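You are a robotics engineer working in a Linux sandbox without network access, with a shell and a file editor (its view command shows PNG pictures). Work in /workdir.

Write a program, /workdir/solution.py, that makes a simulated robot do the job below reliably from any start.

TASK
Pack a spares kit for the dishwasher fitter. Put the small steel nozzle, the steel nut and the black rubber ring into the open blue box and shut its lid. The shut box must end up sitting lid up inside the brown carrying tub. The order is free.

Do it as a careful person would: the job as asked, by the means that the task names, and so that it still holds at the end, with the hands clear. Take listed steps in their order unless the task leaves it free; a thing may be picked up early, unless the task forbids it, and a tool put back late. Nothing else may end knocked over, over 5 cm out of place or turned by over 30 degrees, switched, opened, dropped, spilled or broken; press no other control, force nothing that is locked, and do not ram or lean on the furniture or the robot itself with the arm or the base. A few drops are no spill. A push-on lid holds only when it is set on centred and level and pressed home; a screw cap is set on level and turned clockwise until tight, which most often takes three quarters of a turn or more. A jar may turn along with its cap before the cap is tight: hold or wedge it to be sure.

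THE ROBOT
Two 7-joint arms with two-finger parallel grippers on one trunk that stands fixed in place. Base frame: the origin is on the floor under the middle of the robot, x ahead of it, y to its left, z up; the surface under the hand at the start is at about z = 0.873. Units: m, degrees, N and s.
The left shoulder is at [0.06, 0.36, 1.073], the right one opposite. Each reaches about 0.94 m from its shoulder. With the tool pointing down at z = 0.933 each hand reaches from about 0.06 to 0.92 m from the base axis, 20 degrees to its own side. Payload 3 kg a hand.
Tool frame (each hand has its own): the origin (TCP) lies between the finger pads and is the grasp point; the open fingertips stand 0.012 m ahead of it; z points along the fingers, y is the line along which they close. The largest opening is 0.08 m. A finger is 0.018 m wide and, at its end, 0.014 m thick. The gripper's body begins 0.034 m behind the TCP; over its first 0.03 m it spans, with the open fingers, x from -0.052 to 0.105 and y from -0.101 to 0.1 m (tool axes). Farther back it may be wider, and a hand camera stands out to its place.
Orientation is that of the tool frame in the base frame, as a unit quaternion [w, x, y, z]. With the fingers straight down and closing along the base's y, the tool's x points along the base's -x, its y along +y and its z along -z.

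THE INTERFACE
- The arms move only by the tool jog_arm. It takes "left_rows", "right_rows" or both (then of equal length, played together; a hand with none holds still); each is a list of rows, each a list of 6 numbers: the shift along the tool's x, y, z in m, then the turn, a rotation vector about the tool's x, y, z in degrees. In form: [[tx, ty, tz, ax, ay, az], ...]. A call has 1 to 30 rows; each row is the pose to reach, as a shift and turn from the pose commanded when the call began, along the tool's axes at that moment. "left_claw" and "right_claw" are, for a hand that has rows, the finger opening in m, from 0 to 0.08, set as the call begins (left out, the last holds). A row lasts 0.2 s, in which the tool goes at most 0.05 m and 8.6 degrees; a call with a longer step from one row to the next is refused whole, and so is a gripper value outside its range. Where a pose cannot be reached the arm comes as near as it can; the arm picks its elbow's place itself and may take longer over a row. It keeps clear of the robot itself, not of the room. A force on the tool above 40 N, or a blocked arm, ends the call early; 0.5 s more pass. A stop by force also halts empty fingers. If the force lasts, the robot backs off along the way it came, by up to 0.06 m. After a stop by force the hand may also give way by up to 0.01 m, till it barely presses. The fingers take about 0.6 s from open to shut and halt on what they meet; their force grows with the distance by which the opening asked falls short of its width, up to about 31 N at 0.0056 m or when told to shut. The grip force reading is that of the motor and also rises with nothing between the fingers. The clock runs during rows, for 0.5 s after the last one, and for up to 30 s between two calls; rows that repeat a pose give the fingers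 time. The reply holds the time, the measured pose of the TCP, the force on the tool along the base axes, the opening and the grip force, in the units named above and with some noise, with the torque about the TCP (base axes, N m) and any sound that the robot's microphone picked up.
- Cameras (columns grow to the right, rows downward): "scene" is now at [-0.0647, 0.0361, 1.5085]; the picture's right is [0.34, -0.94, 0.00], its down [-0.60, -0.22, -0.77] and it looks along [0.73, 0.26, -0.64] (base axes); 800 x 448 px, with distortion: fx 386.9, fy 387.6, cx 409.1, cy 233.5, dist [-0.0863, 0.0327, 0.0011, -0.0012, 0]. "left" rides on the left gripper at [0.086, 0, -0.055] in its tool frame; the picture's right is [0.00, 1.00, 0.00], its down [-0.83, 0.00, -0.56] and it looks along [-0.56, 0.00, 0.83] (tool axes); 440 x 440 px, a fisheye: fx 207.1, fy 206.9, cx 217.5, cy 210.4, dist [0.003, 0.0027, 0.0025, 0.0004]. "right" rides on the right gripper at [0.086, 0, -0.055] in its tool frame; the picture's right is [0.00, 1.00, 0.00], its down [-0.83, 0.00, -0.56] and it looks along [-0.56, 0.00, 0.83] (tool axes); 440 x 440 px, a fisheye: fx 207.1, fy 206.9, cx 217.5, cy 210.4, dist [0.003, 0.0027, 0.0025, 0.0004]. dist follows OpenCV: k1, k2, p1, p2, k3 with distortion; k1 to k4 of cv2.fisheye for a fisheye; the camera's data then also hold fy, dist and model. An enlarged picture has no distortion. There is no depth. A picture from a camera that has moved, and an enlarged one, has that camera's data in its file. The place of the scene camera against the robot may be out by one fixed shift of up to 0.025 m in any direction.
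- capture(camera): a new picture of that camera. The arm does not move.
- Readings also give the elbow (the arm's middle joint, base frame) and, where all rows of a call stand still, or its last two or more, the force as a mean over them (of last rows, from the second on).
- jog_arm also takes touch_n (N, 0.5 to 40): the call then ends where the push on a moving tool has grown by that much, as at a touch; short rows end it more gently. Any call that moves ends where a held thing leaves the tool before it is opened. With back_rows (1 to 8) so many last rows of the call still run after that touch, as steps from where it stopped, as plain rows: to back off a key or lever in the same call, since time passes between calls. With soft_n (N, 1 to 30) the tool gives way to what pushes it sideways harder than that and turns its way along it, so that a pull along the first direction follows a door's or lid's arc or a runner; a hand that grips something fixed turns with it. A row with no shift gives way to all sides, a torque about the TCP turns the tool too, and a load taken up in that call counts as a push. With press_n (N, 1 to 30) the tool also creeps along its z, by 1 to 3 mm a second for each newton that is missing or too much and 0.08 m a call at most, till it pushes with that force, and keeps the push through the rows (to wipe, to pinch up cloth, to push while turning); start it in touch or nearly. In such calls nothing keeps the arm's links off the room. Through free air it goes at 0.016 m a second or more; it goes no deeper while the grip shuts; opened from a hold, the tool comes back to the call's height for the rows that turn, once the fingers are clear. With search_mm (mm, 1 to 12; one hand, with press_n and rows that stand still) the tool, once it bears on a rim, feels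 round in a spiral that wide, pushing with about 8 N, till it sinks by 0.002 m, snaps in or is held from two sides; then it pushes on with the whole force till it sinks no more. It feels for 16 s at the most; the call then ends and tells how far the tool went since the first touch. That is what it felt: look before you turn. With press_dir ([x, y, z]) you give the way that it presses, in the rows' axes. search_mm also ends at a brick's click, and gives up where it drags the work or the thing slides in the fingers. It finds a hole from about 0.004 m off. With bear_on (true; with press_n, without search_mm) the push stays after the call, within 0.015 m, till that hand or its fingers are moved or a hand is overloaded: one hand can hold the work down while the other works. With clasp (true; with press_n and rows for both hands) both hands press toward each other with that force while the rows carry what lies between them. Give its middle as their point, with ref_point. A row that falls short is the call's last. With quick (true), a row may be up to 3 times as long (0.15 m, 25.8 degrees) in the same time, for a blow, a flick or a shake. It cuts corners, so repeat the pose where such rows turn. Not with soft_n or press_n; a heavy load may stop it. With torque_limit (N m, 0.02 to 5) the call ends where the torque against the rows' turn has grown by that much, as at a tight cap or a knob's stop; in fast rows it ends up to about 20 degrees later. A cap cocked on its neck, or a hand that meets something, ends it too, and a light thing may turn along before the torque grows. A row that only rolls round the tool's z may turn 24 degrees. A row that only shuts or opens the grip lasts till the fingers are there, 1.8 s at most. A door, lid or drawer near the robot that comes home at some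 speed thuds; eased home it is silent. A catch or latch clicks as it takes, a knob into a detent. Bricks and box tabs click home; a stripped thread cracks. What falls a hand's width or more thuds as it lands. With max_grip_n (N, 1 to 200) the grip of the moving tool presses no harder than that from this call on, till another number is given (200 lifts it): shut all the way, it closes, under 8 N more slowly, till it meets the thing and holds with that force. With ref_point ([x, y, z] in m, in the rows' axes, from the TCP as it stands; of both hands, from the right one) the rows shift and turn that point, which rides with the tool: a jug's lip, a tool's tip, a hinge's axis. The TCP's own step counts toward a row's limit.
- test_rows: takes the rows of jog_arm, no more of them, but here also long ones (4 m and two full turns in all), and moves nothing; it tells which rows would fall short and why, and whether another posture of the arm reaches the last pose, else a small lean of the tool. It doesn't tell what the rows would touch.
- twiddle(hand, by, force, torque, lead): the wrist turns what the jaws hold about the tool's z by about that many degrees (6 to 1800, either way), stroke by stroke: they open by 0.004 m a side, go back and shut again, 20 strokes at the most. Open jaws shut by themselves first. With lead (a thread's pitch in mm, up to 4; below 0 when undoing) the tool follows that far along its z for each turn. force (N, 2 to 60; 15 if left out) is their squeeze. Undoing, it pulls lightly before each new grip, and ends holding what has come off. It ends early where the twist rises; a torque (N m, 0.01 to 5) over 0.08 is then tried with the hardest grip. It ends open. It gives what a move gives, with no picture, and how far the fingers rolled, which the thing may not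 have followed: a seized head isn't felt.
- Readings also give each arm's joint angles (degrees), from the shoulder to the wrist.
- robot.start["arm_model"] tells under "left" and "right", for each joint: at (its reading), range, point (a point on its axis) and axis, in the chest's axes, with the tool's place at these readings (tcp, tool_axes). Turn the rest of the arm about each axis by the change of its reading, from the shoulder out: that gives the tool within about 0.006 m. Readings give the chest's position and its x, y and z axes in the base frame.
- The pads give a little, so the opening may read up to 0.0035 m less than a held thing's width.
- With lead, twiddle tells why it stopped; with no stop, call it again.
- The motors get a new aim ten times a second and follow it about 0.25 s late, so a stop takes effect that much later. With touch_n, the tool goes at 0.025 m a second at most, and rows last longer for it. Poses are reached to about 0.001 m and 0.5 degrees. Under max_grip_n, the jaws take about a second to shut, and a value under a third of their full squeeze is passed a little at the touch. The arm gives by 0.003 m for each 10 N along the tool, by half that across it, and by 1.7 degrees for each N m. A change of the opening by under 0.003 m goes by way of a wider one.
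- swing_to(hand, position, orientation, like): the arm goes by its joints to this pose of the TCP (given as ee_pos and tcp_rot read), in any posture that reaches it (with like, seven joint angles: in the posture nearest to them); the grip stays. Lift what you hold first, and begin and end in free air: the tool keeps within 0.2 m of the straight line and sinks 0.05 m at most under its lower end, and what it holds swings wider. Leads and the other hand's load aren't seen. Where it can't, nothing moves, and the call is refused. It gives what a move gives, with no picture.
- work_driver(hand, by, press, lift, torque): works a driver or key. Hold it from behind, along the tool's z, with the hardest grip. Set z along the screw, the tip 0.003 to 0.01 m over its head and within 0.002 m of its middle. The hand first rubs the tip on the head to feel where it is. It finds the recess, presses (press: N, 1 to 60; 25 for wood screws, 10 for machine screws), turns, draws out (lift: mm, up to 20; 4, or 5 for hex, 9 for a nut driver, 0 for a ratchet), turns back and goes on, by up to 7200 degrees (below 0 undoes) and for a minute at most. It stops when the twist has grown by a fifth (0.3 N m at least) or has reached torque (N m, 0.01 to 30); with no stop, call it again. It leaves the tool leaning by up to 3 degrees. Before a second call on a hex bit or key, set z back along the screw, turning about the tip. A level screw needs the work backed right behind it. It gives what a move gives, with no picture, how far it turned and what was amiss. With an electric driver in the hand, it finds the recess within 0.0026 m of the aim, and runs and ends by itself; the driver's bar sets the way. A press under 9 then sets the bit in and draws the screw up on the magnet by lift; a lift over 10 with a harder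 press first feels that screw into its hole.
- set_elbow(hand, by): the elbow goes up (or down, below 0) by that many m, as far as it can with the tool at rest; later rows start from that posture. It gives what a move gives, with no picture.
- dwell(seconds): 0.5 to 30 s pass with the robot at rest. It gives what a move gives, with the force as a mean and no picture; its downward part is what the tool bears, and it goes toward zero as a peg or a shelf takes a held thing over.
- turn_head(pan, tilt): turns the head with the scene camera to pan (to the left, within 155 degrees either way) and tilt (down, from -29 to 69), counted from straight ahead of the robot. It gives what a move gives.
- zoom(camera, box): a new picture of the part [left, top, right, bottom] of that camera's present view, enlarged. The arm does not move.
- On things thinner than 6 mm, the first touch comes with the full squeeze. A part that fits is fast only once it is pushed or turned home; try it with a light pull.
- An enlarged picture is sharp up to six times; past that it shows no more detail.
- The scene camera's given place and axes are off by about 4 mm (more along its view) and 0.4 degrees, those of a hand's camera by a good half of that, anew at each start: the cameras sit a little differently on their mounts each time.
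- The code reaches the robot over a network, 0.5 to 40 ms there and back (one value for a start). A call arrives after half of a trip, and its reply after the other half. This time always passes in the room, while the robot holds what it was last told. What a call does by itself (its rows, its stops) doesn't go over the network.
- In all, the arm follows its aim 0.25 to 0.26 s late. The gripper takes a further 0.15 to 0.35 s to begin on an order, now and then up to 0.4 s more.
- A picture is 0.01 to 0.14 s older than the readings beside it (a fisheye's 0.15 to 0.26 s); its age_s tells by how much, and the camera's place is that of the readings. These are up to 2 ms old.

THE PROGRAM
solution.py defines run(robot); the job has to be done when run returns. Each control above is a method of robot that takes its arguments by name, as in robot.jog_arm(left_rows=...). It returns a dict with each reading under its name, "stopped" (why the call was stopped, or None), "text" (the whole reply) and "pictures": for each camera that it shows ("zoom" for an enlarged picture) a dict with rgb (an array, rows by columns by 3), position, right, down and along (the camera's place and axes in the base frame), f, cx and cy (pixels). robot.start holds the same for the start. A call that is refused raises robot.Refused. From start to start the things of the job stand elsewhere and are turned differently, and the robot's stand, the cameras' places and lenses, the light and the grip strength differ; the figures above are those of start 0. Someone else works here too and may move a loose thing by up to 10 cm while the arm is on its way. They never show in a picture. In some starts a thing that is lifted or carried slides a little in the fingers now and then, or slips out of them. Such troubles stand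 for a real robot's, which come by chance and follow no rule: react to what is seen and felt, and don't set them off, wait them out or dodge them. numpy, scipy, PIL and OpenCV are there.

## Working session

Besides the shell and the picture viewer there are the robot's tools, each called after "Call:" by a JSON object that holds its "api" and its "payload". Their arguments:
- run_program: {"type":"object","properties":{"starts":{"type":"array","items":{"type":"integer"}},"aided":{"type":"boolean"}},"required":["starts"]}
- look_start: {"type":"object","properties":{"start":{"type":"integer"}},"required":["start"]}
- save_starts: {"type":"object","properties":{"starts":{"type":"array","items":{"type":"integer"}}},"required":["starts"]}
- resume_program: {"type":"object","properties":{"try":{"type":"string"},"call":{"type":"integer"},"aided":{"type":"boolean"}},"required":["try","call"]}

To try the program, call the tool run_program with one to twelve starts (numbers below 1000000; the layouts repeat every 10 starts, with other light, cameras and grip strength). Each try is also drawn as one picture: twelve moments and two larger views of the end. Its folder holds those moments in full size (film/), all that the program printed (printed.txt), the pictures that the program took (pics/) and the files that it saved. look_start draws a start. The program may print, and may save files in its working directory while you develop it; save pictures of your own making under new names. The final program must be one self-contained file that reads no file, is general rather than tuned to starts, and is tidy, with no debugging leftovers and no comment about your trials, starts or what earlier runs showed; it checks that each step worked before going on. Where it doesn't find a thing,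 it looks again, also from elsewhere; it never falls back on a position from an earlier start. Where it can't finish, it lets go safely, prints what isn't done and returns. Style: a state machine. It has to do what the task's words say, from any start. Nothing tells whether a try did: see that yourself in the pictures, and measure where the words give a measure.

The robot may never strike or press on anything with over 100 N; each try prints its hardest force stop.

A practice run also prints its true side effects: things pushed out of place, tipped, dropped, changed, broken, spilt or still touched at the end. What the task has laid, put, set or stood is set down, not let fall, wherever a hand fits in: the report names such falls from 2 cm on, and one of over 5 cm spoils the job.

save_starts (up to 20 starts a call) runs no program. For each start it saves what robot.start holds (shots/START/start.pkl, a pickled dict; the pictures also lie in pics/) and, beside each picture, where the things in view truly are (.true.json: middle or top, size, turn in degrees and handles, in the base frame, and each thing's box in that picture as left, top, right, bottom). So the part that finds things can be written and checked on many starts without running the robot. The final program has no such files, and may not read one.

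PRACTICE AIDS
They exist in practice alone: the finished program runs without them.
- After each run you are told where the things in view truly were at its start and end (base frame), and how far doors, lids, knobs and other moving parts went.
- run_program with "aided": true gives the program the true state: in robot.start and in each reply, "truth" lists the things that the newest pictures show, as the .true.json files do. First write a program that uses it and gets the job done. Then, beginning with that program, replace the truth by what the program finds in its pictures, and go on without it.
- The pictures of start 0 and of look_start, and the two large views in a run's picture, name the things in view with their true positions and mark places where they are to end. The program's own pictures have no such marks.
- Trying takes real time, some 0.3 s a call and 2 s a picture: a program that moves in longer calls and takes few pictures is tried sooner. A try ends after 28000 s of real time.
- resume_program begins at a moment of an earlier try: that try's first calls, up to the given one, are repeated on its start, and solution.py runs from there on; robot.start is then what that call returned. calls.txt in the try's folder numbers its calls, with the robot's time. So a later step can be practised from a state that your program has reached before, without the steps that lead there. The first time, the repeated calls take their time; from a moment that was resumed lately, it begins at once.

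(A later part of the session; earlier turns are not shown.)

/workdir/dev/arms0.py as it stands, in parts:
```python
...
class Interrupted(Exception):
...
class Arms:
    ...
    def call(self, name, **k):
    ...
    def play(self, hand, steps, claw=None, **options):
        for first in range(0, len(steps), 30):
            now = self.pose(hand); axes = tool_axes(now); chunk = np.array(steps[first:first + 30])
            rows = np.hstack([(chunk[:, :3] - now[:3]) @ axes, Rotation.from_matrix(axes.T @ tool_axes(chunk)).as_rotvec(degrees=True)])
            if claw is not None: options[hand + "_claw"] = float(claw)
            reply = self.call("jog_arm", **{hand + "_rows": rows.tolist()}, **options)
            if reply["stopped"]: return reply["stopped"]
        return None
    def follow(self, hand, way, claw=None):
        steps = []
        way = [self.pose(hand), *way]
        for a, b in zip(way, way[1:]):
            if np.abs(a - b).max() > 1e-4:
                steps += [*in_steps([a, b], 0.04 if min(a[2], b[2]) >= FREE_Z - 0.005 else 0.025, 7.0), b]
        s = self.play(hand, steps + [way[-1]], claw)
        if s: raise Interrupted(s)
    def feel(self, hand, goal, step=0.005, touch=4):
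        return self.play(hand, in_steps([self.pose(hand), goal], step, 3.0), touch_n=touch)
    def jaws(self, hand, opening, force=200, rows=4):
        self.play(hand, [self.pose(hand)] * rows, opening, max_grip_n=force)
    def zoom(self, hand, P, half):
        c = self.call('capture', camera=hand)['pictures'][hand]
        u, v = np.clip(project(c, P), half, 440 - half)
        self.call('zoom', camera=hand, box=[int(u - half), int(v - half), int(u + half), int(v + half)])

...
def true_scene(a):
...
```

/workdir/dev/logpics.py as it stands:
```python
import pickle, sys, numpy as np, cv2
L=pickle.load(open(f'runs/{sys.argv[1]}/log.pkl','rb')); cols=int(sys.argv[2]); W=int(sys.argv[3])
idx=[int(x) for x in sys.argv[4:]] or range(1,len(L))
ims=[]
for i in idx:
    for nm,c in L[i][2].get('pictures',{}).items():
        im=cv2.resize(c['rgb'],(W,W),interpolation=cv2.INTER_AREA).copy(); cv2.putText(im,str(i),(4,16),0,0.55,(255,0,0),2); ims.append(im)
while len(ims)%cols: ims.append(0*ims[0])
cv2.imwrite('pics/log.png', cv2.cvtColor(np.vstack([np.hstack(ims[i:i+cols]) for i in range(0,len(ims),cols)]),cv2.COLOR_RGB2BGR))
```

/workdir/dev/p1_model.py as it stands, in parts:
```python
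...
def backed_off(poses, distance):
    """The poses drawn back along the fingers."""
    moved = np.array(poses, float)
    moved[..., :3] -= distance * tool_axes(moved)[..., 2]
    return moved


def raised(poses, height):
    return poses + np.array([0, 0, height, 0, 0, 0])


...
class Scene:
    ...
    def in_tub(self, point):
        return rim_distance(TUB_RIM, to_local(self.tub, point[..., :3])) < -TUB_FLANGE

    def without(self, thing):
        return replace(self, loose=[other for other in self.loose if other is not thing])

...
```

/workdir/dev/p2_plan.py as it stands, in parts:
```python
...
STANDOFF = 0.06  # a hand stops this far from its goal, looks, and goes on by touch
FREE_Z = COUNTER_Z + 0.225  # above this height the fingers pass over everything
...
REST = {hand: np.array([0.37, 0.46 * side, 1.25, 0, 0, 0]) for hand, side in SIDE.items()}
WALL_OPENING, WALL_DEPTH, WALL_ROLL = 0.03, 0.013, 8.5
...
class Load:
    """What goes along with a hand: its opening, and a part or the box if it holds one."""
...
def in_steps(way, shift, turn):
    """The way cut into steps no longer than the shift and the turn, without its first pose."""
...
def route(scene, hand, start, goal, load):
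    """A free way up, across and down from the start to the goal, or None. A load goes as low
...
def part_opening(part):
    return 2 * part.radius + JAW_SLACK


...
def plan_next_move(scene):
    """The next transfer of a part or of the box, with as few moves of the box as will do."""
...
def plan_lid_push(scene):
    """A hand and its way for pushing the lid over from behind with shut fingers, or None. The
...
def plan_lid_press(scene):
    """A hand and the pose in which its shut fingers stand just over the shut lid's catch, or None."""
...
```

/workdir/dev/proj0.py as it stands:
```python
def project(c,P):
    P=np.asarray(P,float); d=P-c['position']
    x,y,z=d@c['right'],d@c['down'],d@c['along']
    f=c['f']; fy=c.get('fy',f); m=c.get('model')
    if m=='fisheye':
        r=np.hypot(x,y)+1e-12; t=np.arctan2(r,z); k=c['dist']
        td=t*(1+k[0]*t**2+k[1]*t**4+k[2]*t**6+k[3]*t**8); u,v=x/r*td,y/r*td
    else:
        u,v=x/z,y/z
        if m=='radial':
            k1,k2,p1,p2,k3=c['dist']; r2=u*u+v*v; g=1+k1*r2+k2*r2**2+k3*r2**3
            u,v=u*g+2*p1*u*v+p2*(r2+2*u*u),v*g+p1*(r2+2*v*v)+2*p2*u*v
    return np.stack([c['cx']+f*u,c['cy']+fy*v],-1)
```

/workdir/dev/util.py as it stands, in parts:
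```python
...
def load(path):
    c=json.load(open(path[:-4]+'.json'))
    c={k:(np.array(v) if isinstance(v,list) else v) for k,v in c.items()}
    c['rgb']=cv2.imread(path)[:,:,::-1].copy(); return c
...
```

Call:
{"api": "resume_program", "payload": {"try": "010_start1", "call": 33, "aided": true}}

```text
start 1: the program ran to its end; ended at 1020 s after 570 calls; force stops 0; side effects: none; picture: runs/016_start1/film.png
truly, at the start (base frame, m): rinse nozzle middle [0.554, -0.099, 0.885], turned -155.0 degrees; lunch box middle [0.744, -0.11, 0.894], turned 53.0 degrees; wash arm nut middle [0.556, -0.351, 0.881], turned -78.0 degrees; drain seal middle [0.748, -0.417, 0.876], turned -98.0 degrees; clearing tub middle [0.634, 0.369, 0.938], turned 179.0 degrees; lunch box lid middle [0.655, -0.043, 0.983], turned to 105.0 degrees (shut 0.0, open 105.0)
truly, at the end (base frame, m): rinse nozzle middle [0.554, -0.099, 0.885], turned -155.0 degrees; lunch box middle [0.62, 0.001, 0.894], turned -30.0 degrees; wash arm nut middle [0.556, -0.351, 0.881], turned -78.0 degrees; drain seal middle [0.645, -0.303, 0.876], turned 149.0 degrees; clearing tub middle [0.634, 0.369, 0.938], turned 179.0 degrees; lunch box lid middle [0.676, 0.098, 0.983], turned to 105.0 degrees (shut 0.0, open 105.0); levelling foot middle [0.82, -0.43, 0.894], turned -90.0 degrees
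truly, parts that move: lunch box lid turns from 0 (shut) to 105 (open) degrees: 105 at the start, 105 to 105 on the way, 105 at the end
7s 
13 0 24 39.0/1.0/3.4s 39.0/0.9/1.3s | (0.039, 1.3) 1.4 True | 62.1/0.0/1.8s 
14 0 18 37.8/1.1/3.2s 37.8/0.7/1.3s | (0.0378, 1.5) 1.0 True | 61.6/0.1/1.7s 
15 0 8 32.8/1.6/3.0s 33.0/2.1/1.3s | (0.033, 1.6) 1.7 True | 62.0/0.0/1.8s 
16 0 7 35.6/0.9/3.4s 35.6/0.9/1.3s | (0.0356, 0.5) 1.2 True | 61.8/0.1/1.7s 
17 0 53 30.7/2.7/3.6s 30.5/3.0/1.8s | (0.0305, 2.8) 3.1 True | 61.7/0.0/1.7s 
18 0 17 39.6/1.1/3.6s 39.6/1.0/1.3s | (0.0395, 0.8) 0.7 True | 61.3/0.1/1.8s 
19 0 27 37.6/1.1/3.2s 37.6/1.4/1.3s | (0.0376, 1.2) 1.3 True | 61.9/0.1/1.9s 
20 0 2 35.3/0.9/3.3s 35.3/0.9/1.3s | (0.0353, 0.9) 1.0 True | 62.5/0.0/1.7s 
21 0 14 35.5/1.8/3.7s 35.5/1.7/1.4s | (0.0355, 1.5) 1.6 True | 61.9/0.1/1.7s 
22 0 30 38.6/1.1/3.3s 38.6/1.6/1.4s | (0.0386, 1.5) 1.0 True | 61.8/0.2/1.7s 
23 0 1 33.2/1.2/5.0s 33.2/1.3/1.3s | (0.0332, 1.9) 1.7 True | 62.0/0.0/1.5s 
24 0 25 39.2/1.1/3.8s 39.3/1.1/1.3s | (0.0393, 0.9) 1.4 True | 62.4/0.1/1.7s 
25 0 9 36.9/1.5/3.7s 36.9/1.3/1.3s | (0.0369, 1.1) 0.8 True | 61.7/0.0/1.5s 
26 0 1 33.3/1.2/3.3s 33.3/2.1/1.4s | (0.0333, 1.2) 1.7 True | 62.3/0.1/1.7s 
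27 0 41 38.8/0.9/2.9s 39.0/0.9/1.4s | (0.039, 0.8) 1.4 True | 61.8/0.1/1.7s 
28 0 60 33.3/1.6/3.8s 33.3/1.5/1.3s | (0.0333, 1.7) 1.8 True | 62.0/0.1/1.7s 
29 0 3 33.3/1.6/3.2s 33.3/2.1/1.3s | (0.0333, 1.4) 1.8 True | 62.0/0.0/1.8s 
30 12 41 39.0/0.8/2.9s 39.0/0.8/1.4s | (0.039, 1.1) 0.9 True | 62.2/0.0/1.7s 
31 -12 9 30.7/1.8/3.1s 30.7/2.2/1.3s | (0.0311, 1.8) 2.1 True | 61.9/0.0/1.7s 
32 12 16 37.4/1.3/3.1s 37.5/2.0/1.4s | (0.0374, 1.3) 1.2 True | 61.7/0.1/1.7s 
33 -12 28 39.4/0.6/3.3s 39.4/1.3/1.3s | (0.0394, 1.2) 1.5 True | 62.1/0.0/1.7s 
34 12 38 36.2/1.6/3.0s 36.2/2.1/1.3s | (0.0362, 1.7) 1.2 True | 62.1/0.1/1.7s 
35 -12 39 35.4/1.5/5.1s 35.4/2.0/1.3s | (0.0354, 1.8) 1.7 True | 61.6/0.0/1.8s 
36 12 45 34.6/2.5/3.9s 34.6/1.4/1.3s | (0.0346, 2.1) 2.0 True | 62.1/0.0/1.7s 
37 -12 46 35.9/1.5/3.6s 35.9/1.8/1.3s | (0.0359, 1.7) 1.5 True | 62.1/0.1/1.8s 
38 12 39 36.9/1.7/3.3s 36.9/1.6/1.4s | (0.0369, 2.0) 1.1 True | 62.0/0.1/1.7s 
39 -12 5 33.3/1.9/3.2s 33.4/1.4/1.3s | (0.0333, 1.6) 1.7 True | 62.1/0.1/1.8s 
40 12 21 37.4/1.0/3.1s 37.4/1.9/1.4s | (0.0374, 1.8) 1.5 True | 62.2/0.0/1.7s 
41 -12 8 31.0/2.6/3.8s 31.0/2.7/1.3s | (0.0312, 2.2) 2.4 True | 61.8/0.1/1.7s 
42 12 7 34.7/1.3/3.7s 34.5/1.4/1.4s | (0.0347, 1.2) 0.6 True | 61.9/0.1/1.9s 
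43 -12 49 35.8/1.7/3.6s 35.8/1.4/1.3s | None None None | 62.1/0.1/1.7s stopped in row 4 (right hand): the held thing left the tool; the commanded pose
```

```bash
cd /workdir; head -18 runs/016_start1/printed.txt | cut -c1-150
```

```text
0 0 36 38.4/1.2/5.6s 38.4/0.8/1.3s | (0.0383, 1.4) 1.0 True | 62.1/0.0/1.7s 
1 0 35 39.4/1.3/3.2s 39.4/1.3/1.3s | (0.0394, 1.4) 1.3 True | 62.1/0.1/1.8s 
2 0 33 38.7/0.6/3.0s 38.7/0.8/1.3s | (0.0387, 1.1) 1.0 True | 61.6/0.1/1.7s 
3 0 14 36.0/1.6/3.4s 36.0/1.6/1.3s | (0.036, 1.5) 1.9 True | 61.8/0.1/1.9s 
4 0 58 35.6/0.4/3.5s 35.6/0.6/1.3s | (0.0356, 1.0) 0.8 True | 61.5/0.1/1.5s 
5 0 4 34.5/1.6/6.1s 34.6/1.4/1.3s | (0.0346, 1.4) 1.4 True | 62.1/0.0/1.7s 
6 0 30 39.4/0.9/3.3s 39.4/1.0/1.3s | (0.0394, 1.4) 1.2 True | 62.1/0.0/1.7s 
7 0 55 35.6/0.6/3.5s 35.6/1.1/1.4s | (0.0357, 1.4) 0.7 True | 61.8/0.2/1.7s 
8 0 29 39.9/1.0/6.0s 39.9/1.1/1.3s | (0.0399, 0.6) 1.0 True | 61.4/0.0/1.7s 
9 0 53 32.9/1.3/3.9s 32.9/1.5/1.4s | (0.0329, 1.5) 1.1 True | 61.8/0.1/1.8s 
10 0 55 30.7/2.2/3.6s 30.7/2.0/1.3s | (0.0307, 1.6) 2.0 True | 61.9/0.0/1.8s 
11 0 38 38.6/1.8/2.9s 38.6/0.9/1.4s | (0.0386, 1.6) 0.7 True | 62.5/0.0/1.7s 
12 0 21 36.7/1.8/3.1s 36.7/1.6/1.4s | (0.0367, 1.9) 1.5 True | 62.0/0.1/1.7s 
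13 0 24 39.0/1.0/3.4s 39.0/0.9/1.3s | (0.039, 1.3) 1.4 True | 62.1/0.0/1.8s 
14 0 18 37.8/1.1/3.2s 37.8/0.7/1.3s | (0.0378, 1.5) 1.0 True | 61.6/0.1/1.7s 
15 0 8 32.8/1.6/3.0s 33.0/2.1/1.3s | (0.033, 1.6) 1.7 True | 62.0/0.0/1.8s 
16 0 7 35.6/0.9/3.4s 35.6/0.9/1.3s | (0.0356, 0.5) 1.2 True | 61.8/0.1/1.7s 
17 0 53 30.7/2.7/3.6s 30.5/3.0/1.8s | (0.0305, 2.8) 3.1 True | 61.7/0.0/1.7s 
```

```bash
cd /workdir; python3 dev/logpics.py 010_start0 4 400 3 4 5 6 7 8 9 10; cat dev/util.py | head -60
```

```text
import json,pickle,glob,sys
exec(open('/workdir/dev/lib0.py').read())
def load(path):
    c=json.load(open(path[:-4]+'.json'))
    c={k:(np.array(v) if isinstance(v,list) else v) for k,v in c.items()}
    c['rgb']=cv2.imread(path)[:,:,::-1].copy(); return c
def ortho(c,origin,ex,ey,w,h,res):
    u,v=np.meshgrid((np.arange(int(w/res))+.5)*res-w/2,(np.arange(int(h/res))+.5)*res-h/2)
    P=np.array(origin)+u[...,None]*np.array(ex)+v[...,None]*np.array(ey)
    m=project(c,P).astype(np.float32)
    return cv2.remap(c['rgb'],m[...,0],m[...,1],cv2.INTER_CUBIC)
def grid(im,res,step,col=(255,255,0)):
    im=im.copy(); H,W=im.shape[:2]
    for k in range(-60,61):
        x=int(round(W/2+k*step/res)); y=int(round(H/2+k*step/res)); L=14 if k%5==0 else 5
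        for yy in (0,H//2,H): cv2.line(im,(x,yy-L),(x,yy+L),col,1)
        for xx in (0,W//2,W): cv2.line(im,(xx-L,y),(xx+L,y),col,1)
    return im
def truth(i):
    T={}
    for c in ['scene','left','right']:
        for t in json.load(open(f'/workdir/shots/{i}/pics/000_{c}.true.json'))['things']: T.setdefault(t['name'],t)
    return T
def save(name,im): cv2.imwrite('/workdir/pics/'+name,np.ascontiguousarray(im[:,:,::-1]))
```

View /workdir/pics/log.png

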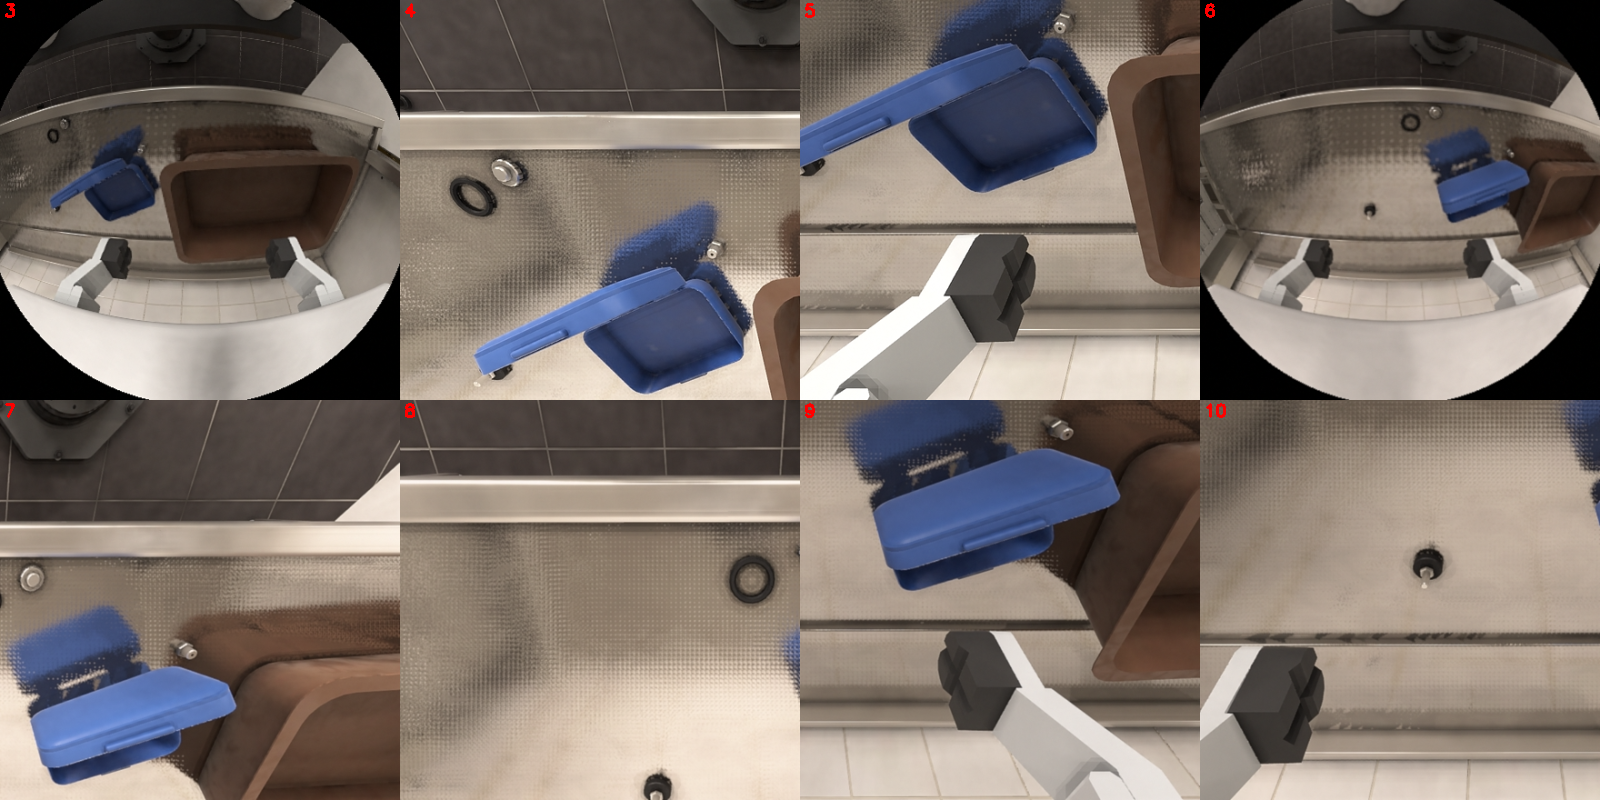

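```bash
cd /workdir; cat > dev/p4_job1.py <<'E'
def run(robot):
    a = Arms(robot)
    import builtins
    out = open('trace.txt', 'w')
    def P(*x): builtins.print(*x, file=out)
    globals()['print'] = P
    try: job(a)
    finally:
        pickle.dump(a.log, open('log.pkl', 'wb')); out.close()

def job(a):
    def go(hand, goal, load, scene, claw=None):
        other = 'left' if hand == 'right' else 'right'
        if np.linalg.norm(a.pose(other)[:3] - REST[other][:3]) > 0.02:
            a.follow(other, route(scene, other, a.pose(other), REST[other], Load(a.state[other + '_grip_width'])))
        way = route(scene, hand, a.pose(hand), goal, load)
        if way is None: raise Interrupted('no route')
        a.follow(hand, way, claw)
    def tiles(h):
        a.call('capture', camera=h)
        for u in (75, 215):
            for v in (5, 125): a.call('zoom', camera=h, box=[u, v, u + 150, v + 150])
    a.follow('right', [REST['right']])
    for p in ([0.6, 0.36, 1.25, 0, 0, 0], [0.6, 0.08, 1.24, 0, 0, 0]):
        a.follow('left', [np.array(p)]); tiles('left') if p[1] < 0.2 else a.call('capture', camera='left')
    a.follow('left', [REST['left']])
    for p in ([0.6, -0.42, 1.25, 0, 0, 0], [0.6, -0.16, 1.25, 0, 0, 0], [0.44, -0.2, 1.25, 0, 0, 0], [0.68, -0.22, 1.2, 150, 0, 0]):
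        a.follow('right', [np.array(p)]); tiles('right')
    for it in range(14):
        try:
            s = true_scene(a)
            if not s.parts and s.in_tub(s.box): break
            m = plan_next_move(s)
            if not m: print('NO PLAN'); return
            h = m.hand; part = m.load.part
            print('==', 'part ' + part.kind if part else 'box', h, m.take.round(3), m.leave.round(3))
            opening = part_opening(part) if part else WALL_OPENING
            go(h, backed_off(m.take, STANDOFF), Load(opening), s, opening)
            a.zoom(h, m.take[:3], 70) if part else a.call('capture', camera=h)
            s2 = true_scene(a)
            if np.abs(s2.box - s.box)[:2].max() > 0.004 or (part and min(np.linalg.norm(p.place - part.place) for p in s2.parts) > 0.003): print('REPLAN'); continue
            a.follow(h, [backed_off(m.take, 0.035)])
            if a.feel(h, backed_off(m.take, 0.003)) : raise Interrupted('touched')
            if part:
                a.feel(h, raised(m.take, -0.005), 0.0007, 2.5)
                if part.kind != 'ring': a.play(h, [raised(a.pose(h), 0.001)])
            else: a.feel(h, m.take, 0.001)
            a.jaws(h, 0, 1 if part and part.kind == 'ring' else 200, 5)
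            if a.state[h + '_grip_width'] < 0.0015: raise Interrupted('empty')
            a.follow(h, [backed_off(m.take, STANDOFF)])
            a.call('capture', camera=h)
            s1 = s.without(part) if part else s
            go(h, backed_off(m.leave, STANDOFF), m.load, s1)
            a.call('capture', camera=h)
            if not part: print('   carried', a.T['lunch box'])
            s2 = true_scene(a)
            if part and np.abs(s2.box - s.box)[:2].max() > 0.004: print('BOX MOVED')
            a.follow(h, [backed_off(m.leave, 0.025)])
            if not a.feel(h, backed_off(m.leave, 0.003), 0.004, 4): a.feel(h, backed_off(m.leave, -0.008), 0.001, 4)
            a.play(h, [raised(a.pose(h), 0.001)])
            a.jaws(h, m.load.opening + (0.006 if part else 0))
            a.follow(h, [backed_off(m.leave, STANDOFF)])
            a.call('capture', camera=h)
            p = a.pose(h); p[2] = FREE_Z
            go(h, p, Load(a.state[h + '_grip_width']), true_scene(a))
            a.zoom(h, true_scene(a).box[:3], 110)
        except Interrupted as e:
            print('INTERRUPTED', e)
            a.call('capture', camera=h); a.call('dwell', seconds=1)
            a.follow(h, [backed_off(a.pose(h), 0.03)], 0.06)
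            p = a.pose(h); p[2] = max(p[2], FREE_Z + 0.05); a.follow(h, [p])
            tiles(h); a.call('capture', camera='scene')
            print('   now', [(t['name'], t['centre'], t.get('tilt'), t.get('now')) for t in a.T.values()])
    s = true_scene(a)
    if s.lid > 20:
        h, way = plan_lid_push(s)
        go(h, backed_off(way[0], STANDOFF), Load(0), s, 0)
        a.call('capture', camera=h)
        a.follow(h, [backed_off(way[0], 0.03)]); a.feel(h, way[0])
        a.play(h, in_steps([a.pose(h), *way[1:]], 0.01, 3), None)
        a.call('capture', camera=h)
    s = true_scene(a)
    h, pose = plan_lid_press(s)
    go(h, backed_off(pose, STANDOFF), Load(0), s, 0)
    a.call('capture', camera=h)
    a.follow(h, [backed_off(pose, 0.01)]); a.feel(h, raised(pose, -0.02), 0.001, 8)
    a.follow(h, [backed_off(pose, STANDOFF)])
    go(h, REST[h], Load(0), s)
    a.call('capture', camera='left')
E
cat dev/p1_model.py dev/p2_plan.py dev/proj0.py dev/arms0.py dev/p4_job1.py > solution.py
```

```text
(no output)
```

Call:
{"api": "run_program", "payload": {"starts": [20,21,22,23,24,25,26,27,28,29], "aided": true}}

```text
start 20: the program ran to its end; ended at 197 s after 135 calls; force stops 0; side effects: seal was dropped, not set down; picture: runs/017_start20/film.png
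truly, at the start (base frame, m): rinse nozzle middle [0.512, 0.023, 0.885], turned 102.0 degrees; lunch box middle [0.647, -0.067, 0.894], turned 114.0 degrees; wash arm nut middle [0.416, -0.21, 0.881], turned -173.0 degrees; drain seal middle [0.445, -0.27, 0.876], turned 76.0 degrees; clearing tub middle [0.65, 0.35, 0.938], turned -86.0 degrees; lunch box lid middle [0.545, -0.112, 0.983], turned to 105.0 degrees (shut 0.0, open 105.0)
truly, at the end (base frame, m): rinse nozzle middle [0.636, 0.371, 0.894], turned 86.0 degrees; lunch box middle [0.649, 0.351, 0.899], turned -176.0 degrees; wash arm nut middle [0.697, 0.378, 0.89], turned 160.0 degrees; drain seal middle [0.603, 0.345, 0.885], turned -128.0 degrees; clearing tub middle [0.65, 0.35, 0.938], turned -86.0 degrees; lunch box lid middle [0.649, 0.354, 0.945], turned to -0.0 degrees (shut 0.0, open 105.0)
truly, parts that move: lunch box lid turns from 0 (shut) to 105 (open) degrees: 105 at the start, -0 to 105 on the way, -0 at the end

start 21: the program ran to its end; ended at 235 s after 172 calls; force stops 0; side effects: none; picture: runs/017_start21/film.png
truly, at the start (base frame, m): rinse nozzle middle [0.554, -0.099, 0.885], turned -155.0 degrees; lunch box middle [0.744, -0.11, 0.894], turned 53.0 degrees; wash arm nut middle [0.556, -0.351, 0.881], turned -78.0 degrees; drain seal middle [0.748, -0.417, 0.876], turned -98.0 degrees; clearing tub middle [0.634, 0.369, 0.938], turned 179.0 degrees; lunch box lid middle [0.655, -0.043, 0.983], turned to 105.0 degrees (shut 0.0, open 105.0)
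truly, at the end (base frame, m): rinse nozzle middle [0.601, 0.388, 0.894], turned 169.0 degrees; lunch box middle [0.636, 0.368, 0.899], turned -91.0 degrees; wash arm nut middle [0.626, 0.419, 0.89], turned -140.0 degrees; drain seal middle [0.624, 0.328, 0.885], turned -133.0 degrees; clearing tub middle [0.634, 0.369, 0.938], turned 179.0 degrees; lunch box lid middle [0.633, 0.368, 0.945], turned to -0.0 degrees (shut 0.0, open 105.0)
truly, parts that move: lunch box lid turns from 0 (shut) to 105 (open) degrees: 105 at the start, -0 to 105 on the way, -0 at the end

start 22: the program ran to its end; ended at 179 s after 133 calls; force stops 0; side effects: none; picture: runs/017_start22/film.png
truly, at the start (base frame, m): rinse nozzle middle [0.47, 0.05, 0.885], turned -171.0 degrees; lunch box middle [0.718, -0.005, 0.894], turned -68.0 degrees; wash arm nut middle [0.538, -0.097, 0.881], turned 72.0 degrees; drain seal middle [0.632, -0.299, 0.876], turned 143.0 degrees; clearing tub middle [0.666, 0.424, 0.938], turned -74.0 degrees; lunch box lid middle [0.821, 0.037, 0.983], turned to 105.0 degrees (shut 0.0, open 105.0)
truly, at the end (base frame, m): rinse nozzle middle [0.635, 0.418, 0.894], turned -77.0 degrees; lunch box middle [0.665, 0.424, 0.899], turned 16.0 degrees; wash arm nut middle [0.614, 0.387, 0.89], turned 153.0 degrees; drain seal middle [0.705, 0.426, 0.885], turned -131.0 degrees; clearing tub middle [0.666, 0.424, 0.938], turned -74.0 degrees; lunch box lid middle [0.666, 0.422, 0.945], turned to -0.0 degrees (shut 0.0, open 105.0)
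truly, parts that move: lunch box lid turns from 0 (shut) to 105 (open) degrees: 105 at the start, -0 to 105 on the way, -0 at the end

start 23: the program ran to its end; ended at 206 s after 145 calls; force stops 0; side effects: none; picture: runs/017_start23/film.png
truly, at the start (base frame, m): rinse nozzle middle [0.388, -0.007, 0.885], turned -129.0 degrees; lunch box middle [0.685, -0.115, 0.894], turned 44.0 degrees; wash arm nut middle [0.453, -0.111, 0.881], turned 1.0 degrees; drain seal middle [0.586, -0.39, 0.876], turned 72.0 degrees; clearing tub middle [0.555, 0.333, 0.938], turned -107.0 degrees; lunch box lid middle [0.607, -0.035, 0.983], turned to 105.0 degrees (shut 0.0, open 105.0); levelling foot middle [0.674, -0.444, 0.894], turned -90.0 degrees
truly, at the end (base frame, m): rinse nozzle middle [0.577, 0.303, 0.894], turned -57.0 degrees; lunch box middle [0.544, 0.296, 0.899], turned -17.0 degrees; wash arm nut middle [0.585, 0.261, 0.89], turned 4.0 degrees; drain seal middle [0.509, 0.285, 0.885], turned 57.0 degrees; clearing tub middle [0.555, 0.333, 0.938], turned -107.0 degrees; lunch box lid middle [0.544, 0.293, 0.945], turned to -0.0 degrees (shut 0.0, open 105.0)
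truly, parts that move: lunch box lid turns from 0 (shut) to 105 (open) degrees: 105 at the start, -0 to 105 on the way, -0 at the end

start 24: the program ran to its end; ended at 208 s after 142 calls; force stops 0; side effects: none; picture: runs/017_start24/film.png
truly, at the start (base frame, m): rinse nozzle middle [0.547, -0.06, 0.885], turned -16.0 degrees; lunch box middle [0.572, -0.234, 0.894], turned 89.0 degrees; wash arm nut middle [0.494, -0.395, 0.881], turned 139.0 degrees; drain seal middle [0.517, -0.46, 0.876], turned -174.0 degrees; clearing tub middle [0.547, 0.247, 0.938], turned -87.0 degrees; lunch box lid middle [0.46, -0.232, 0.983], turned to 105.0 degrees (shut 0.0, open 105.0)
truly, at the end (base frame, m): rinse nozzle middle [0.512, 0.195, 0.894], turned 13.0 degrees; lunch box middle [0.551, 0.207, 0.899], turned 3.0 degrees; wash arm nut middle [0.53, 0.224, 0.89], turned 141.0 degrees; drain seal middle [0.581, 0.198, 0.885], turned -170.0 degrees; clearing tub middle [0.547, 0.247, 0.938], turned -87.0 degrees; lunch box lid middle [0.551, 0.205, 0.945], turned to -0.0 degrees (shut 0.0, open 105.0)
truly, parts that move: lunch box lid turns from 0 (shut) to 105 (open) degrees: 105 at the start, -0 to 105 on the way, -0 at the end

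start 25: the program ran to its end; ended at 218 s after 153 calls; force stops 0; side effects: none; picture: runs/017_start25/film.png
truly, at the start (base frame, m): rinse nozzle middle [0.53, -0.303, 0.885], turned 146.0 degrees; lunch box middle [0.764, -0.236, 0.894], turned 103.0 degrees; wash arm nut middle [0.487, -0.205, 0.881], turned -70.0 degrees; drain seal middle [0.591, -0.456, 0.876], turned -135.0 degrees; clearing tub middle [0.585, 0.318, 0.938], turned -105.0 degrees; lunch box lid middle [0.655, -0.261, 0.983], turned to 105.0 degrees (shut 0.0, open 105.0)
truly, at the end (base frame, m): rinse nozzle middle [0.558, 0.331, 0.894], turned -175.0 degrees; lunch box middle [0.586, 0.318, 0.899], turned -15.0 degrees; wash arm nut middle [0.523, 0.312, 0.89], turned 10.0 degrees; drain seal middle [0.623, 0.3, 0.885], turned -66.0 degrees; clearing tub middle [0.585, 0.318, 0.938], turned -105.0 degrees; lunch box lid middle [0.586, 0.316, 0.945], turned to -0.0 degrees (shut 0.0, open 105.0)
truly, parts that move: lunch box lid turns from 0 (shut) to 105 (open) degrees: 105 at the start, -0 to 105 on the way, -0 at the end

start 26: the program ran to its end; ended at 209 s after 150 calls; force stops 0; side effects: none; picture: runs/017_start26/film.png
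truly, at the start (base frame, m): rinse nozzle middle [0.574, -0.425, 0.885], turned 12.0 degrees; lunch box middle [0.685, -0.26, 0.894], turned 84.0 degrees; wash arm nut middle [0.441, -0.189, 0.881], turned 0.0 degrees; drain seal middle [0.807, -0.416, 0.876], turned -78.0 degrees; clearing tub middle [0.655, 0.159, 0.938], turned 86.0 degrees; lunch box lid middle [0.574, -0.248, 0.983], turned to 105.0 degrees (shut 0.0, open 105.0)
truly, at the end (base frame, m): rinse nozzle middle [0.683, 0.121, 0.894], turned 13.0 degrees; lunch box middle [0.656, 0.158, 0.899], turned -4.0 degrees; wash arm nut middle [0.687, 0.16, 0.89], turned 61.0 degrees; drain seal middle [0.626, 0.151, 0.885], turned -58.0 degrees; clearing tub middle [0.655, 0.159, 0.938], turned 86.0 degrees; lunch box lid middle [0.656, 0.156, 0.945], turned to -0.0 degrees (shut 0.0, open 105.0)
truly, parts that move: lunch box lid turns from 0 (shut) to 105 (open) degrees: 105 at the start, -0 to 105 on the way, -0 at the end

start 27: the program ran to its end; ended at 195 s after 136 calls; force stops 0; side effects: none; picture: runs/017_start27/film.png
truly, at the start (base frame, m): rinse nozzle middle [0.558, -0.194, 0.885], turned -77.0 degrees; lunch box middle [0.761, -0.211, 0.894], turned 177.0 degrees; wash arm nut middle [0.414, -0.145, 0.881], turned -167.0 degrees; drain seal middle [0.57, -0.423, 0.876], turned 85.0 degrees; clearing tub middle [0.624, 0.155, 0.938], turned -8.0 degrees; lunch box lid middle [0.756, -0.323, 0.983], turned to 105.0 degrees (shut 0.0, open 105.0); levelling foot middle [0.724, -0.556, 0.894], turned -90.0 degrees
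truly, at the end (base frame, m): rinse nozzle middle [0.629, 0.176, 0.894], turned -104.0 degrees; lunch box middle [0.645, 0.151, 0.899], turned 172.0 degrees; wash arm nut middle [0.587, 0.181, 0.89], turned -133.0 degrees; drain seal middle [0.686, 0.156, 0.885], turned 72.0 degrees; clearing tub middle [0.624, 0.155, 0.938], turned -8.0 degrees; lunch box lid middle [0.646, 0.154, 0.945], turned to -0.0 degrees (shut 0.0, open 105.0)
truly, parts that move: lunch box lid turns from 0 (shut) to 105 (open) degrees: 105 at the start, -0 to 105 on the way, -0 at the end

start 28: the program ran to its end; ended at 222 s after 153 calls; force stops 0; side effects: none; picture: runs/017_start28/film.png
truly, at the start (base frame, m): rinse nozzle middle [0.439, -0.297, 0.885], turned -9.0 degrees; lunch box middle [0.632, -0.222, 0.894], turned 78.0 degrees; wash arm nut middle [0.626, -0.466, 0.881], turned -144.0 degrees; drain seal middle [0.792, -0.39, 0.876], turned 177.0 degrees; clearing tub middle [0.69, 0.2, 0.938], turned -98.0 degrees; lunch box lid middle [0.522, -0.2, 0.983], turned to 105.0 degrees (shut 0.0, open 105.0)
truly, at the end (base frame, m): rinse nozzle middle [0.717, 0.184, 0.894], turned 53.0 degrees; lunch box middle [0.687, 0.183, 0.899], turned -8.0 degrees; wash arm nut middle [0.741, 0.152, 0.89], turned -158.0 degrees; drain seal middle [0.645, 0.178, 0.885], turned 175.0 degrees; clearing tub middle [0.69, 0.2, 0.938], turned -98.0 degrees; lunch box lid middle [0.686, 0.18, 0.945], turned to -0.0 degrees (shut 0.0, open 105.0)
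truly, parts that move: lunch box lid turns from 0 (shut) to 105 (open) degrees: 105 at the start, -0 to 105 on the way, -0 at the end

start 29: the program ran to its end; ended at 188 s after 135 calls; force stops 0; side effects: none; picture: runs/017_start29/film.png
truly, at the start (base frame, m): rinse nozzle middle [0.468, -0.004, 0.885], turned -125.0 degrees; lunch box middle [0.668, -0.237, 0.894], turned -145.0 degrees; wash arm nut middle [0.474, -0.185, 0.881], turned 169.0 degrees; drain seal middle [0.543, -0.45, 0.876], turned -25.0 degrees; clearing tub middle [0.537, 0.293, 0.938], turned -89.0 degrees; lunch box lid middle [0.733, -0.328, 0.983], turned to 105.0 degrees (shut 0.0, open 105.0)
truly, at the end (base frame, m): rinse nozzle middle [0.525, 0.374, 0.894], turned 171.0 degrees; lunch box middle [0.536, 0.314, 0.899], turned -89.0 degrees; wash arm nut middle [0.513, 0.334, 0.89], turned -141.0 degrees; drain seal middle [0.526, 0.273, 0.885], turned 28.0 degrees; clearing tub middle [0.537, 0.293, 0.938], turned -89.0 degrees; lunch box lid middle [0.533, 0.314, 0.945], turned to -0.0 degrees (shut 0.0, open 105.0)
truly, parts that move: lunch box lid turns from 0 (shut) to 105 (open) degrees: 105 at the start, -0 to 105 on the way, -0 at the end
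```

```bash
cd /workdir; for s in 20 21 22 23 24 25 26 27 28 29; do echo "--- $s"; grep -E "REPLAN|INTERRUPTED|BOX MOVED|NO PLAN|left the tool|passed its|heard|now \[" runs/017_start$s/trace.txt | sed -E 's/^([0-9]+ [0-9.]+ (left|right)).*(stopped in.*|heard.*)/\1 \3/' | cut -c1-330; done
```

```text
--- 20
67 93.0 left stopped in row 27 (left hand): the held thing left the tool; the commanded pose is now the measured one 
INTERRUPTED stopped in row 27 (left hand): the held thing left the tool; the commanded pose is now the measured one
   now [('rinse nozzle', [0.512, 0.023, 0.885], 0, None), ('lunch box', [0.649, 0.351, 0.899], 0, None), ('wash arm nut', [0.416, -0.21, 0.881], 0, None), ('drain seal', [0.603, 0.344, 0.885], 180, None), ('clearing tub', [0.65, 0.35, 0.938], 0, None), ('lunch box lid', [0.657, 0.239, 0.988], None, 105.0), ('levelling foot', [0.
127 180.8 left heard': 'click'}
--- 21
62 72.6 right stopped in row 5 (right hand): the held thing left the tool; the commanded pose is now the measured one {'left_mean force': '[-0.25, -0.32, 0.4]', 'right_mean force': '[-0.75, 0.64, 0.35]'}
INTERRUPTED stopped in row 5 (right hand): the held thing left the tool; the commanded pose is now the measured one
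   now [('rinse nozzle', [0.554, -0.099, 0.885], 0, None), ('lunch box', [0.619, 0.0, 0.894], 0, None), ('wash arm nut', [0.556, -0.351, 0.881], 0, None), ('drain seal', [0.752, -0.422, 0.876], 0, None), ('clearing tub', [0.634, 0.369, 0.938], 0, None), ('lunch box lid', [0.675, 0.097, 0.983], None, 105.0), ('levelling foot', [0
164 220.8 left heard': 'click'}
--- 22
125 163.4 left heard': 'click'}
--- 23
INTERRUPTED no route
   now [('rinse nozzle', [0.388, -0.007, 0.885], 0, None), ('lunch box', [0.544, 0.295, 0.899], 0, None), ('wash arm nut', [0.453, -0.111, 0.881], 0, None), ('drain seal', [0.509, 0.285, 0.885], 0, None), ('clearing tub', [0.555, 0.333, 0.938], 0, None), ('lunch box lid', [0.577, 0.402, 0.988], None, 105.0), ('levelling foot', [
137 191.2 left heard': 'click'}
--- 24
INTERRUPTED no route
   now [('rinse nozzle', [0.547, -0.06, 0.885], 0, None), ('lunch box', [0.55, 0.207, 0.899], 0, None), ('wash arm nut', [0.494, -0.395, 0.881], 0, None), ('drain seal', [0.581, 0.198, 0.885], 0, None), ('clearing tub', [0.547, 0.247, 0.938], 0, None), ('lunch box lid', [0.544, 0.319, 0.988], None, 105.0), ('levelling foot', [0.
134 193.2 left heard': 'click'}
--- 25
145 202.1 left heard': 'click'}
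--- 26
INTERRUPTED no route
   now [('rinse nozzle', [0.574, -0.425, 0.885], 0, None), ('lunch box', [0.656, 0.158, 0.899], 0, None), ('wash arm nut', [0.441, -0.189, 0.881], 0, None), ('drain seal', [0.626, 0.151, 0.885], 0, None), ('clearing tub', [0.655, 0.159, 0.938], 0, None), ('lunch box lid', [0.664, 0.27, 0.988], None, 105.0), ('levelling foot', [0
INTERRUPTED no route
   now [('rinse nozzle', [0.683, 0.121, 0.894], 0, None), ('lunch box', [0.656, 0.158, 0.899], 0, None), ('wash arm nut', [0.441, -0.189, 0.881], 0, None), ('drain seal', [0.626, 0.151, 0.885], 0, None), ('clearing tub', [0.655, 0.159, 0.938], 0, None), ('lunch box lid', [0.664, 0.27, 0.988], None, 105.0), ('levelling foot', [0.
142 194.2 left heard': 'click'}
--- 27
127 174.1 right heard': 'click'}
--- 28
145 205.3 left heard': 'click'}
--- 29
127 173.5 left heard': 'click'}
```

```bash
cd /workdir; grep -A16 "== part ring" runs/017_start20/trace.txt | head -18 | cut -c1-135;  grep -A12 "== part ring" runs/017_start21/trace.txt | head -14 | cut -c1-135; for s in 22 23 24 25 26 27 28 29; do grep -A14 "== part ring" runs/017_start$s/trace.txt | grep -oE " w [0-9.]+ [0-9.]+" | sed -n 6,9p | tr '\n' ' '; echo; done
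```

```text
== part ring left [  0.445  -0.27    0.886 -30.      0.      0.   ] [  0.618   0.359   0.896 -61.      0.      0.   ]
57 74.9 left [0.4431, -0.2716, 0.9452] F [0.0, -0.4, 0.0] w 0.0695 0.1 q [47, 43, 17, 76, -13, 64, 35]  
58 75.7 left [0.4448, -0.2689, 0.9465] F [0.8, -0.2, -0.7] w 0.0695 0.0 q [46, 42, 17, 76, -13, 63, 35]  
61 77.0 left [0.4428, -0.2708, 0.921] F [0.4, 0.6, -0.8] w 0.0695 0.0 q [47, 44, 17, 76, -13, 61, 35]  {'left_mean force': '[-0.07, -0.
62 78.9 left [0.4469, -0.27, 0.89] F [-0.1, -0.1, -0.4] w 0.0695 0.0 q [47, 47, 16, 77, -14, 58, 35]  
63 81.6 left [0.4456, -0.2708, 0.8851] F [-0.1, -0.5, 0.3] w 0.0695 0.1 q [47, 47, 16, 77, -14, 58, 35] stopped in row 11 (left hand): 
64 85.5 left [0.445, -0.2697, 0.8857] F [0.0, 0.3, 0.5] w 0.037 1.0 q [47, 47, 16, 77, -14, 58, 35]  {'left_mean force': '[0.11, -0.03,
65 87.0 left [0.4458, -0.271, 0.9449] F [0.1, 0.9, -1.2] w 0.037 1.5 q [47, 43, 17, 75, -13, 64, 35]  {'left_mean force': '[-0.15, 0.09
      moved drain seal [0.445, -0.27, 0.876] -> [0.446, -0.271, 0.936] 77.0 tilt 0
67 93.0 left [0.5956, 0.2819, 1.1007] F [1.0, 0.8, 0.0] w 0.0355 0.0 q [9, -2, -1, 117, 0, 65, -48] stopped in row 27 (left hand): the 
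      moved drain seal [0.446, -0.271, 0.936] -> [0.603, 0.344, 0.885] -128.0 tilt 180
INTERRUPTED stopped in row 27 (left hand): the held thing left the tool; the commanded pose is now the measured one
70 96.1 left [0.5948, 0.279, 1.1298] F [-0.3, -0.4, -0.4] w 0.0599 0.1 q [9, -3, 0, 114, 0, 69, -48]  {'left_mean force': '[-0.3, -0.08
71 97.2 left [0.5942, 0.2785, 1.1479] F [-0.5, -0.1, 0.5] w 0.0599 0.0 q [9, -4, 0, 112, 0, 72, -48]  {'left_mean force': '[-0.2, 0.52,
   now [('rinse nozzle', [0.512, 0.023, 0.885], 0, None), ('lunch box', [0.649, 0.351, 0.899], 0, None), ('wash arm nut', [0.416, -0.21
== part steel left [ 0.416 -0.21   0.886  0.     0.     0.   ] [  0.697   0.376   0.896 -36.      0.      0.   ]
78 104.2 left [0.4129, -0.2098, 0.9492] F [0.2, 1.0, -0.5] w 0.0488 0.1 q [40, 30, 21, 97, -12, 55, 65]  {'left_mean force': '[0.4, 0.0
== part ring right [ 0.748 -0.417  0.886 30.     0.     0.   ] [ 6.49e-01 -2.90e-02  8.90e-01  3.50e+01  0.00e+00  0.00e+00]
55 61.4 right [0.7468, -0.4185, 0.9487] F [0.4, -0.2, 0.3] w 0.0698 0.1 q [20, 36, -30, 91, 20, 59, -46]  {'left_mean force': '[-0.06, 
58 62.7 right [0.7481, -0.4169, 0.9223] F [-0.5, 0.4, 0.8] w 0.0698 0.1 q [19, 38, -29, 92, 21, 56, -47]  {'left_mean force': '[0.28, -
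59 64.6 right [0.7479, -0.4167, 0.8891] F [0.5, 0.3, 0.1] w 0.0698 0.0 q [18, 40, -28, 92, 22, 53, -47]  
60 67.0 right [0.7489, -0.4175, 0.8853] F [-0.1, -0.6, 0.8] w 0.0698 0.0 q [18, 40, -27, 92, 22, 52, -48] stopped in row 9 (right hand)
61 71.1 right [0.7485, -0.4168, 0.8854] F [0.0, -0.6, -0.3] w 0.0364 1.3 q [18, 40, -28, 93, 22, 52, -47]  {'left_mean force': '[-0.08,
62 72.6 right [0.7482, -0.4174, 0.9471] F [0.4, 0.8, 0.1] w 0.033 0.1 q [19, 35, -29, 91, 19, 58, -46] stopped in row 5 (right hand): t
INTERRUPTED stopped in row 5 (right hand): the held thing left the tool; the commanded pose is now the measured one
65 75.5 right [0.7478, -0.4184, 0.9773] F [-0.5, -1.0, -0.6] w 0.0594 0.0 q [19, 33, -29, 90, 18, 61, -45]  {'left_mean force': '[-0.12
66 77.8 right [0.7472, -0.4169, 1.1477] F [-0.4, -0.4, 0.9] w 0.0594 0.0 q [16, 28, -30, 72, 14, 83, -42]  {'left_mean force': '[-0.18,
   now [('rinse nozzle', [0.554, -0.099, 0.885], 0, None), ('lunch box', [0.619, 0.0, 0.894], 0, None), ('wash arm nut', [0.556, -0.351
== part ring right [ 0.752 -0.422  0.886 30.     0.     0.   ] [ 6.49e-01 -2.90e-02  8.90e-01  3.50e+01  0.00e+00  0.00e+00]
73 82.0 right [0.7525, -0.4232, 0.947] F [-0.3, -0.1, 0.4] w 0.0697 0.1 q [17, 36, -27, 90, 19, 58, -46]  {'left_mean force': '[-0.06, 
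76 83.4 right [0.7519, -0.4228, 0.9205] F [-0.4, 0.0, -1.0] w 0.0697 0.0 q [17, 38, -27, 91, 19, 56, -46]  {'left_mean force': '[0.38, 
 w 0.0351 2.5  w 0.0351 1.9  w 0.0351 2.6  w 0.0351 2.4 
 w 0.0347 2.5  w 0.0347 2.0  w 0.0347 2.2  w 0.0347 2.6 
 w 0.0335 1.5  w 0.0334 2.4  w 0.0335 1.5  w 0.0338 1.4 
 w 0.0368 1.7  w 0.0368 1.8  w 0.0368 1.6  w 0.0368 1.8 
 w 0.0341 1.4  w 0.0341 1.5  w 0.0341 1.7  w 0.0341 1.8 
 w 0.038 1.8  w 0.038 1.7  w 0.038 1.2  w 0.038 1.7 
 w 0.0321 1.1  w 0.0321 2.1  w 0.0321 1.4  w 0.0321 1.6 
 w 0.0336 1.4  w 0.0338 1.5  w 0.0338 1.4  w 0.0334 1.4 
```

```bash
cd /workdir; python3 - <<'E'
import pickle,numpy as np,glob
for d in sorted(glob.glob('runs/01[07]_start*')):
    L=pickle.load(open(d+'/log.pkl','rb'))
    T={}; out=[]
    for i,(n,k,r) in enumerate(L):
        for t in r.get('truth',[]):
            nm=t['name']; c=np.array(t['centre'])
            if nm in T and 'lid' not in nm:
                c0=T[nm]
                if np.linalg.norm(c-c0)>0.004 and abs(c[2]-c0[2])<0.002 and c[2]<0.9+0.04*('tub' in nm): out.append((i,nm,c0.tolist(),c.tolist()))
            T[nm]=c
    print(d,out)
E
python3 - <<'E'
import pickle,numpy as np
from scipy.spatial.transform import Rotation as R
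for s in range(20,30):
    L=pickle.load(open(f'/workdir/runs/017_start{s}/log.pkl','rb'))
    out=[]
    for i,(n,k,r) in enumerate(L):
        if n=='capture' and k['camera']!='scene':
            h=k['camera']
            st={}
            for j in range(i+1): st.update(L[j][2])
            w=st[h+'_grip_width']
            if st[h+'_finger_force']>0.7 and w>0.0015:
                q=st[h+'_tcp_rot']; M=R.from_quat([*q[1:],q[0]]).as_matrix(); p=np.array(st[h+'_ee_pos'])
                for t in r['truth']:
                    l=(np.array(t['centre'])-p)@M
                    if t['centre'][2]>0.905 and 'lid' not in t['name'] and 'tub' not in t['name'] and (np.linalg.norm(l)<0.02 or (w<0.006 and 'box' in t['name'])): out.append(f"{t['name'].split()[-1]} {np.round(l*1000).astype(int).tolist()} t{t['tilt']}")
    print(s,' | '.join(out))
E
```

```text
runs/010_start0 []
runs/010_start1 []
runs/010_start2 []
runs/017_start20 []
runs/017_start21 [(62, 'drain seal', [0.748, -0.417, 0.876], [0.752, -0.422, 0.876])]
runs/017_start22 []
runs/017_start23 []
runs/017_start24 []
runs/017_start25 []
runs/017_start26 []
runs/017_start27 []
runs/017_start28 []
runs/017_start29 []
20 box [0, -64, 17] t0 | box [1, -64, 17] t0 | seal [0, 0, 9] t0 | nut [0, 1, 5] t1 | nut [1, 0, 9] t1 | nozzle [0, 0, 1] t1 | nozzle [1, 0, 1] t0
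21 box [-25, 64, 17] t1 | box [-25, 64, 17] t0 | seal [0, -1, 9] t0 | seal [0, 0, 10] t1 | nut [0, 0, 4] t0 | nut [1, 0, 5] t0 | nozzle [1, 0, 1] t0 | nozzle [1, 0, 1] t0 | box [25, 64, 17] t1 | box [25, 64, 18] t1
22 seal [0, 0, 9] t0 | seal [0, 0, 9] t0 | nut [1, 0, 5] t0 | nut [1, 0, 5] t0 | nozzle [0, 0, 3] t1 | nozzle [0, 0, 2] t0 | box [1, 64, 18] t0 | box [1, 64, 18] t1
23 box [0, 64, 18] t1 | box [0, 64, 17] t0 | seal [-1, 0, 9] t0 | seal [-1, 0, 9] t0 | nut [1, -1, 4] t0 | nut [1, 0, 5] t0 | nozzle [1, 0, 1] t0 | nozzle [2, 0, 1] t0
24 box [0, 64, 18] t1 | box [0, 64, 18] t0 | seal [0, 0, 9] t1 | seal [0, 0, 10] t1 | nozzle [1, 0, 3] t0 | nozzle [1, 0, 3] t0 | nut [0, 0, 5] t0 | nut [0, 0, 4] t0
25 box [10, 99, 21] t0 | box [10, 99, 21] t0 | seal [-1, 1, 9] t1 | seal [0, 0, 9] t0 | nut [0, 0, 5] t0 | nut [1, 0, 5] t1 | nozzle [0, 0, 4] t0 | nozzle [0, 0, 11] t1 | box [-1, 64, 16] t1 | box [-1, 64, 17] t0
26 box [0, 64, 17] t1 | box [0, 63, 18] t0 | seal [0, 0, 10] t1 | seal [-1, 0, 9] t1 | nozzle [0, 0, 2] t0 | nozzle [0, 0, 2] t0 | nut [-1, 0, 5] t0 | nut [-1, 0, 5] t0
27 seal [0, 0, 9] t1 | seal [-1, 0, 9] t0 | nut [0, 0, 4] t0 | nut [1, 0, 9] t1 | nozzle [0, 0, 0] t0 | nozzle [0, 0, 1] t1 | box [29, 99, 18] t0 | box [29, 99, 17] t0
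28 box [0, 63, 18] t0 | box [0, 64, 18] t0 | seal [0, 0, 9] t1 | seal [0, 1, 10] t3 | nut [1, 0, 5] t0 | nut [0, 1, 5] t0 | nozzle [-1, 0, 0] t0 | nozzle [-1, 0, 1] t0 | box [0, 64, 19] t1 | box [0, 63, 18] t0
29 seal [1, 0, 10] t0 | seal [1, 0, 9] t0 | nozzle [1, 0, 4] t0 | nozzle [0, 0, 4] t0 | nut [0, 0, 4] t0 | nut [0, 0, 5] t0 | box [5, 100, 22] t0 | box [5, 99, 22] t1
```

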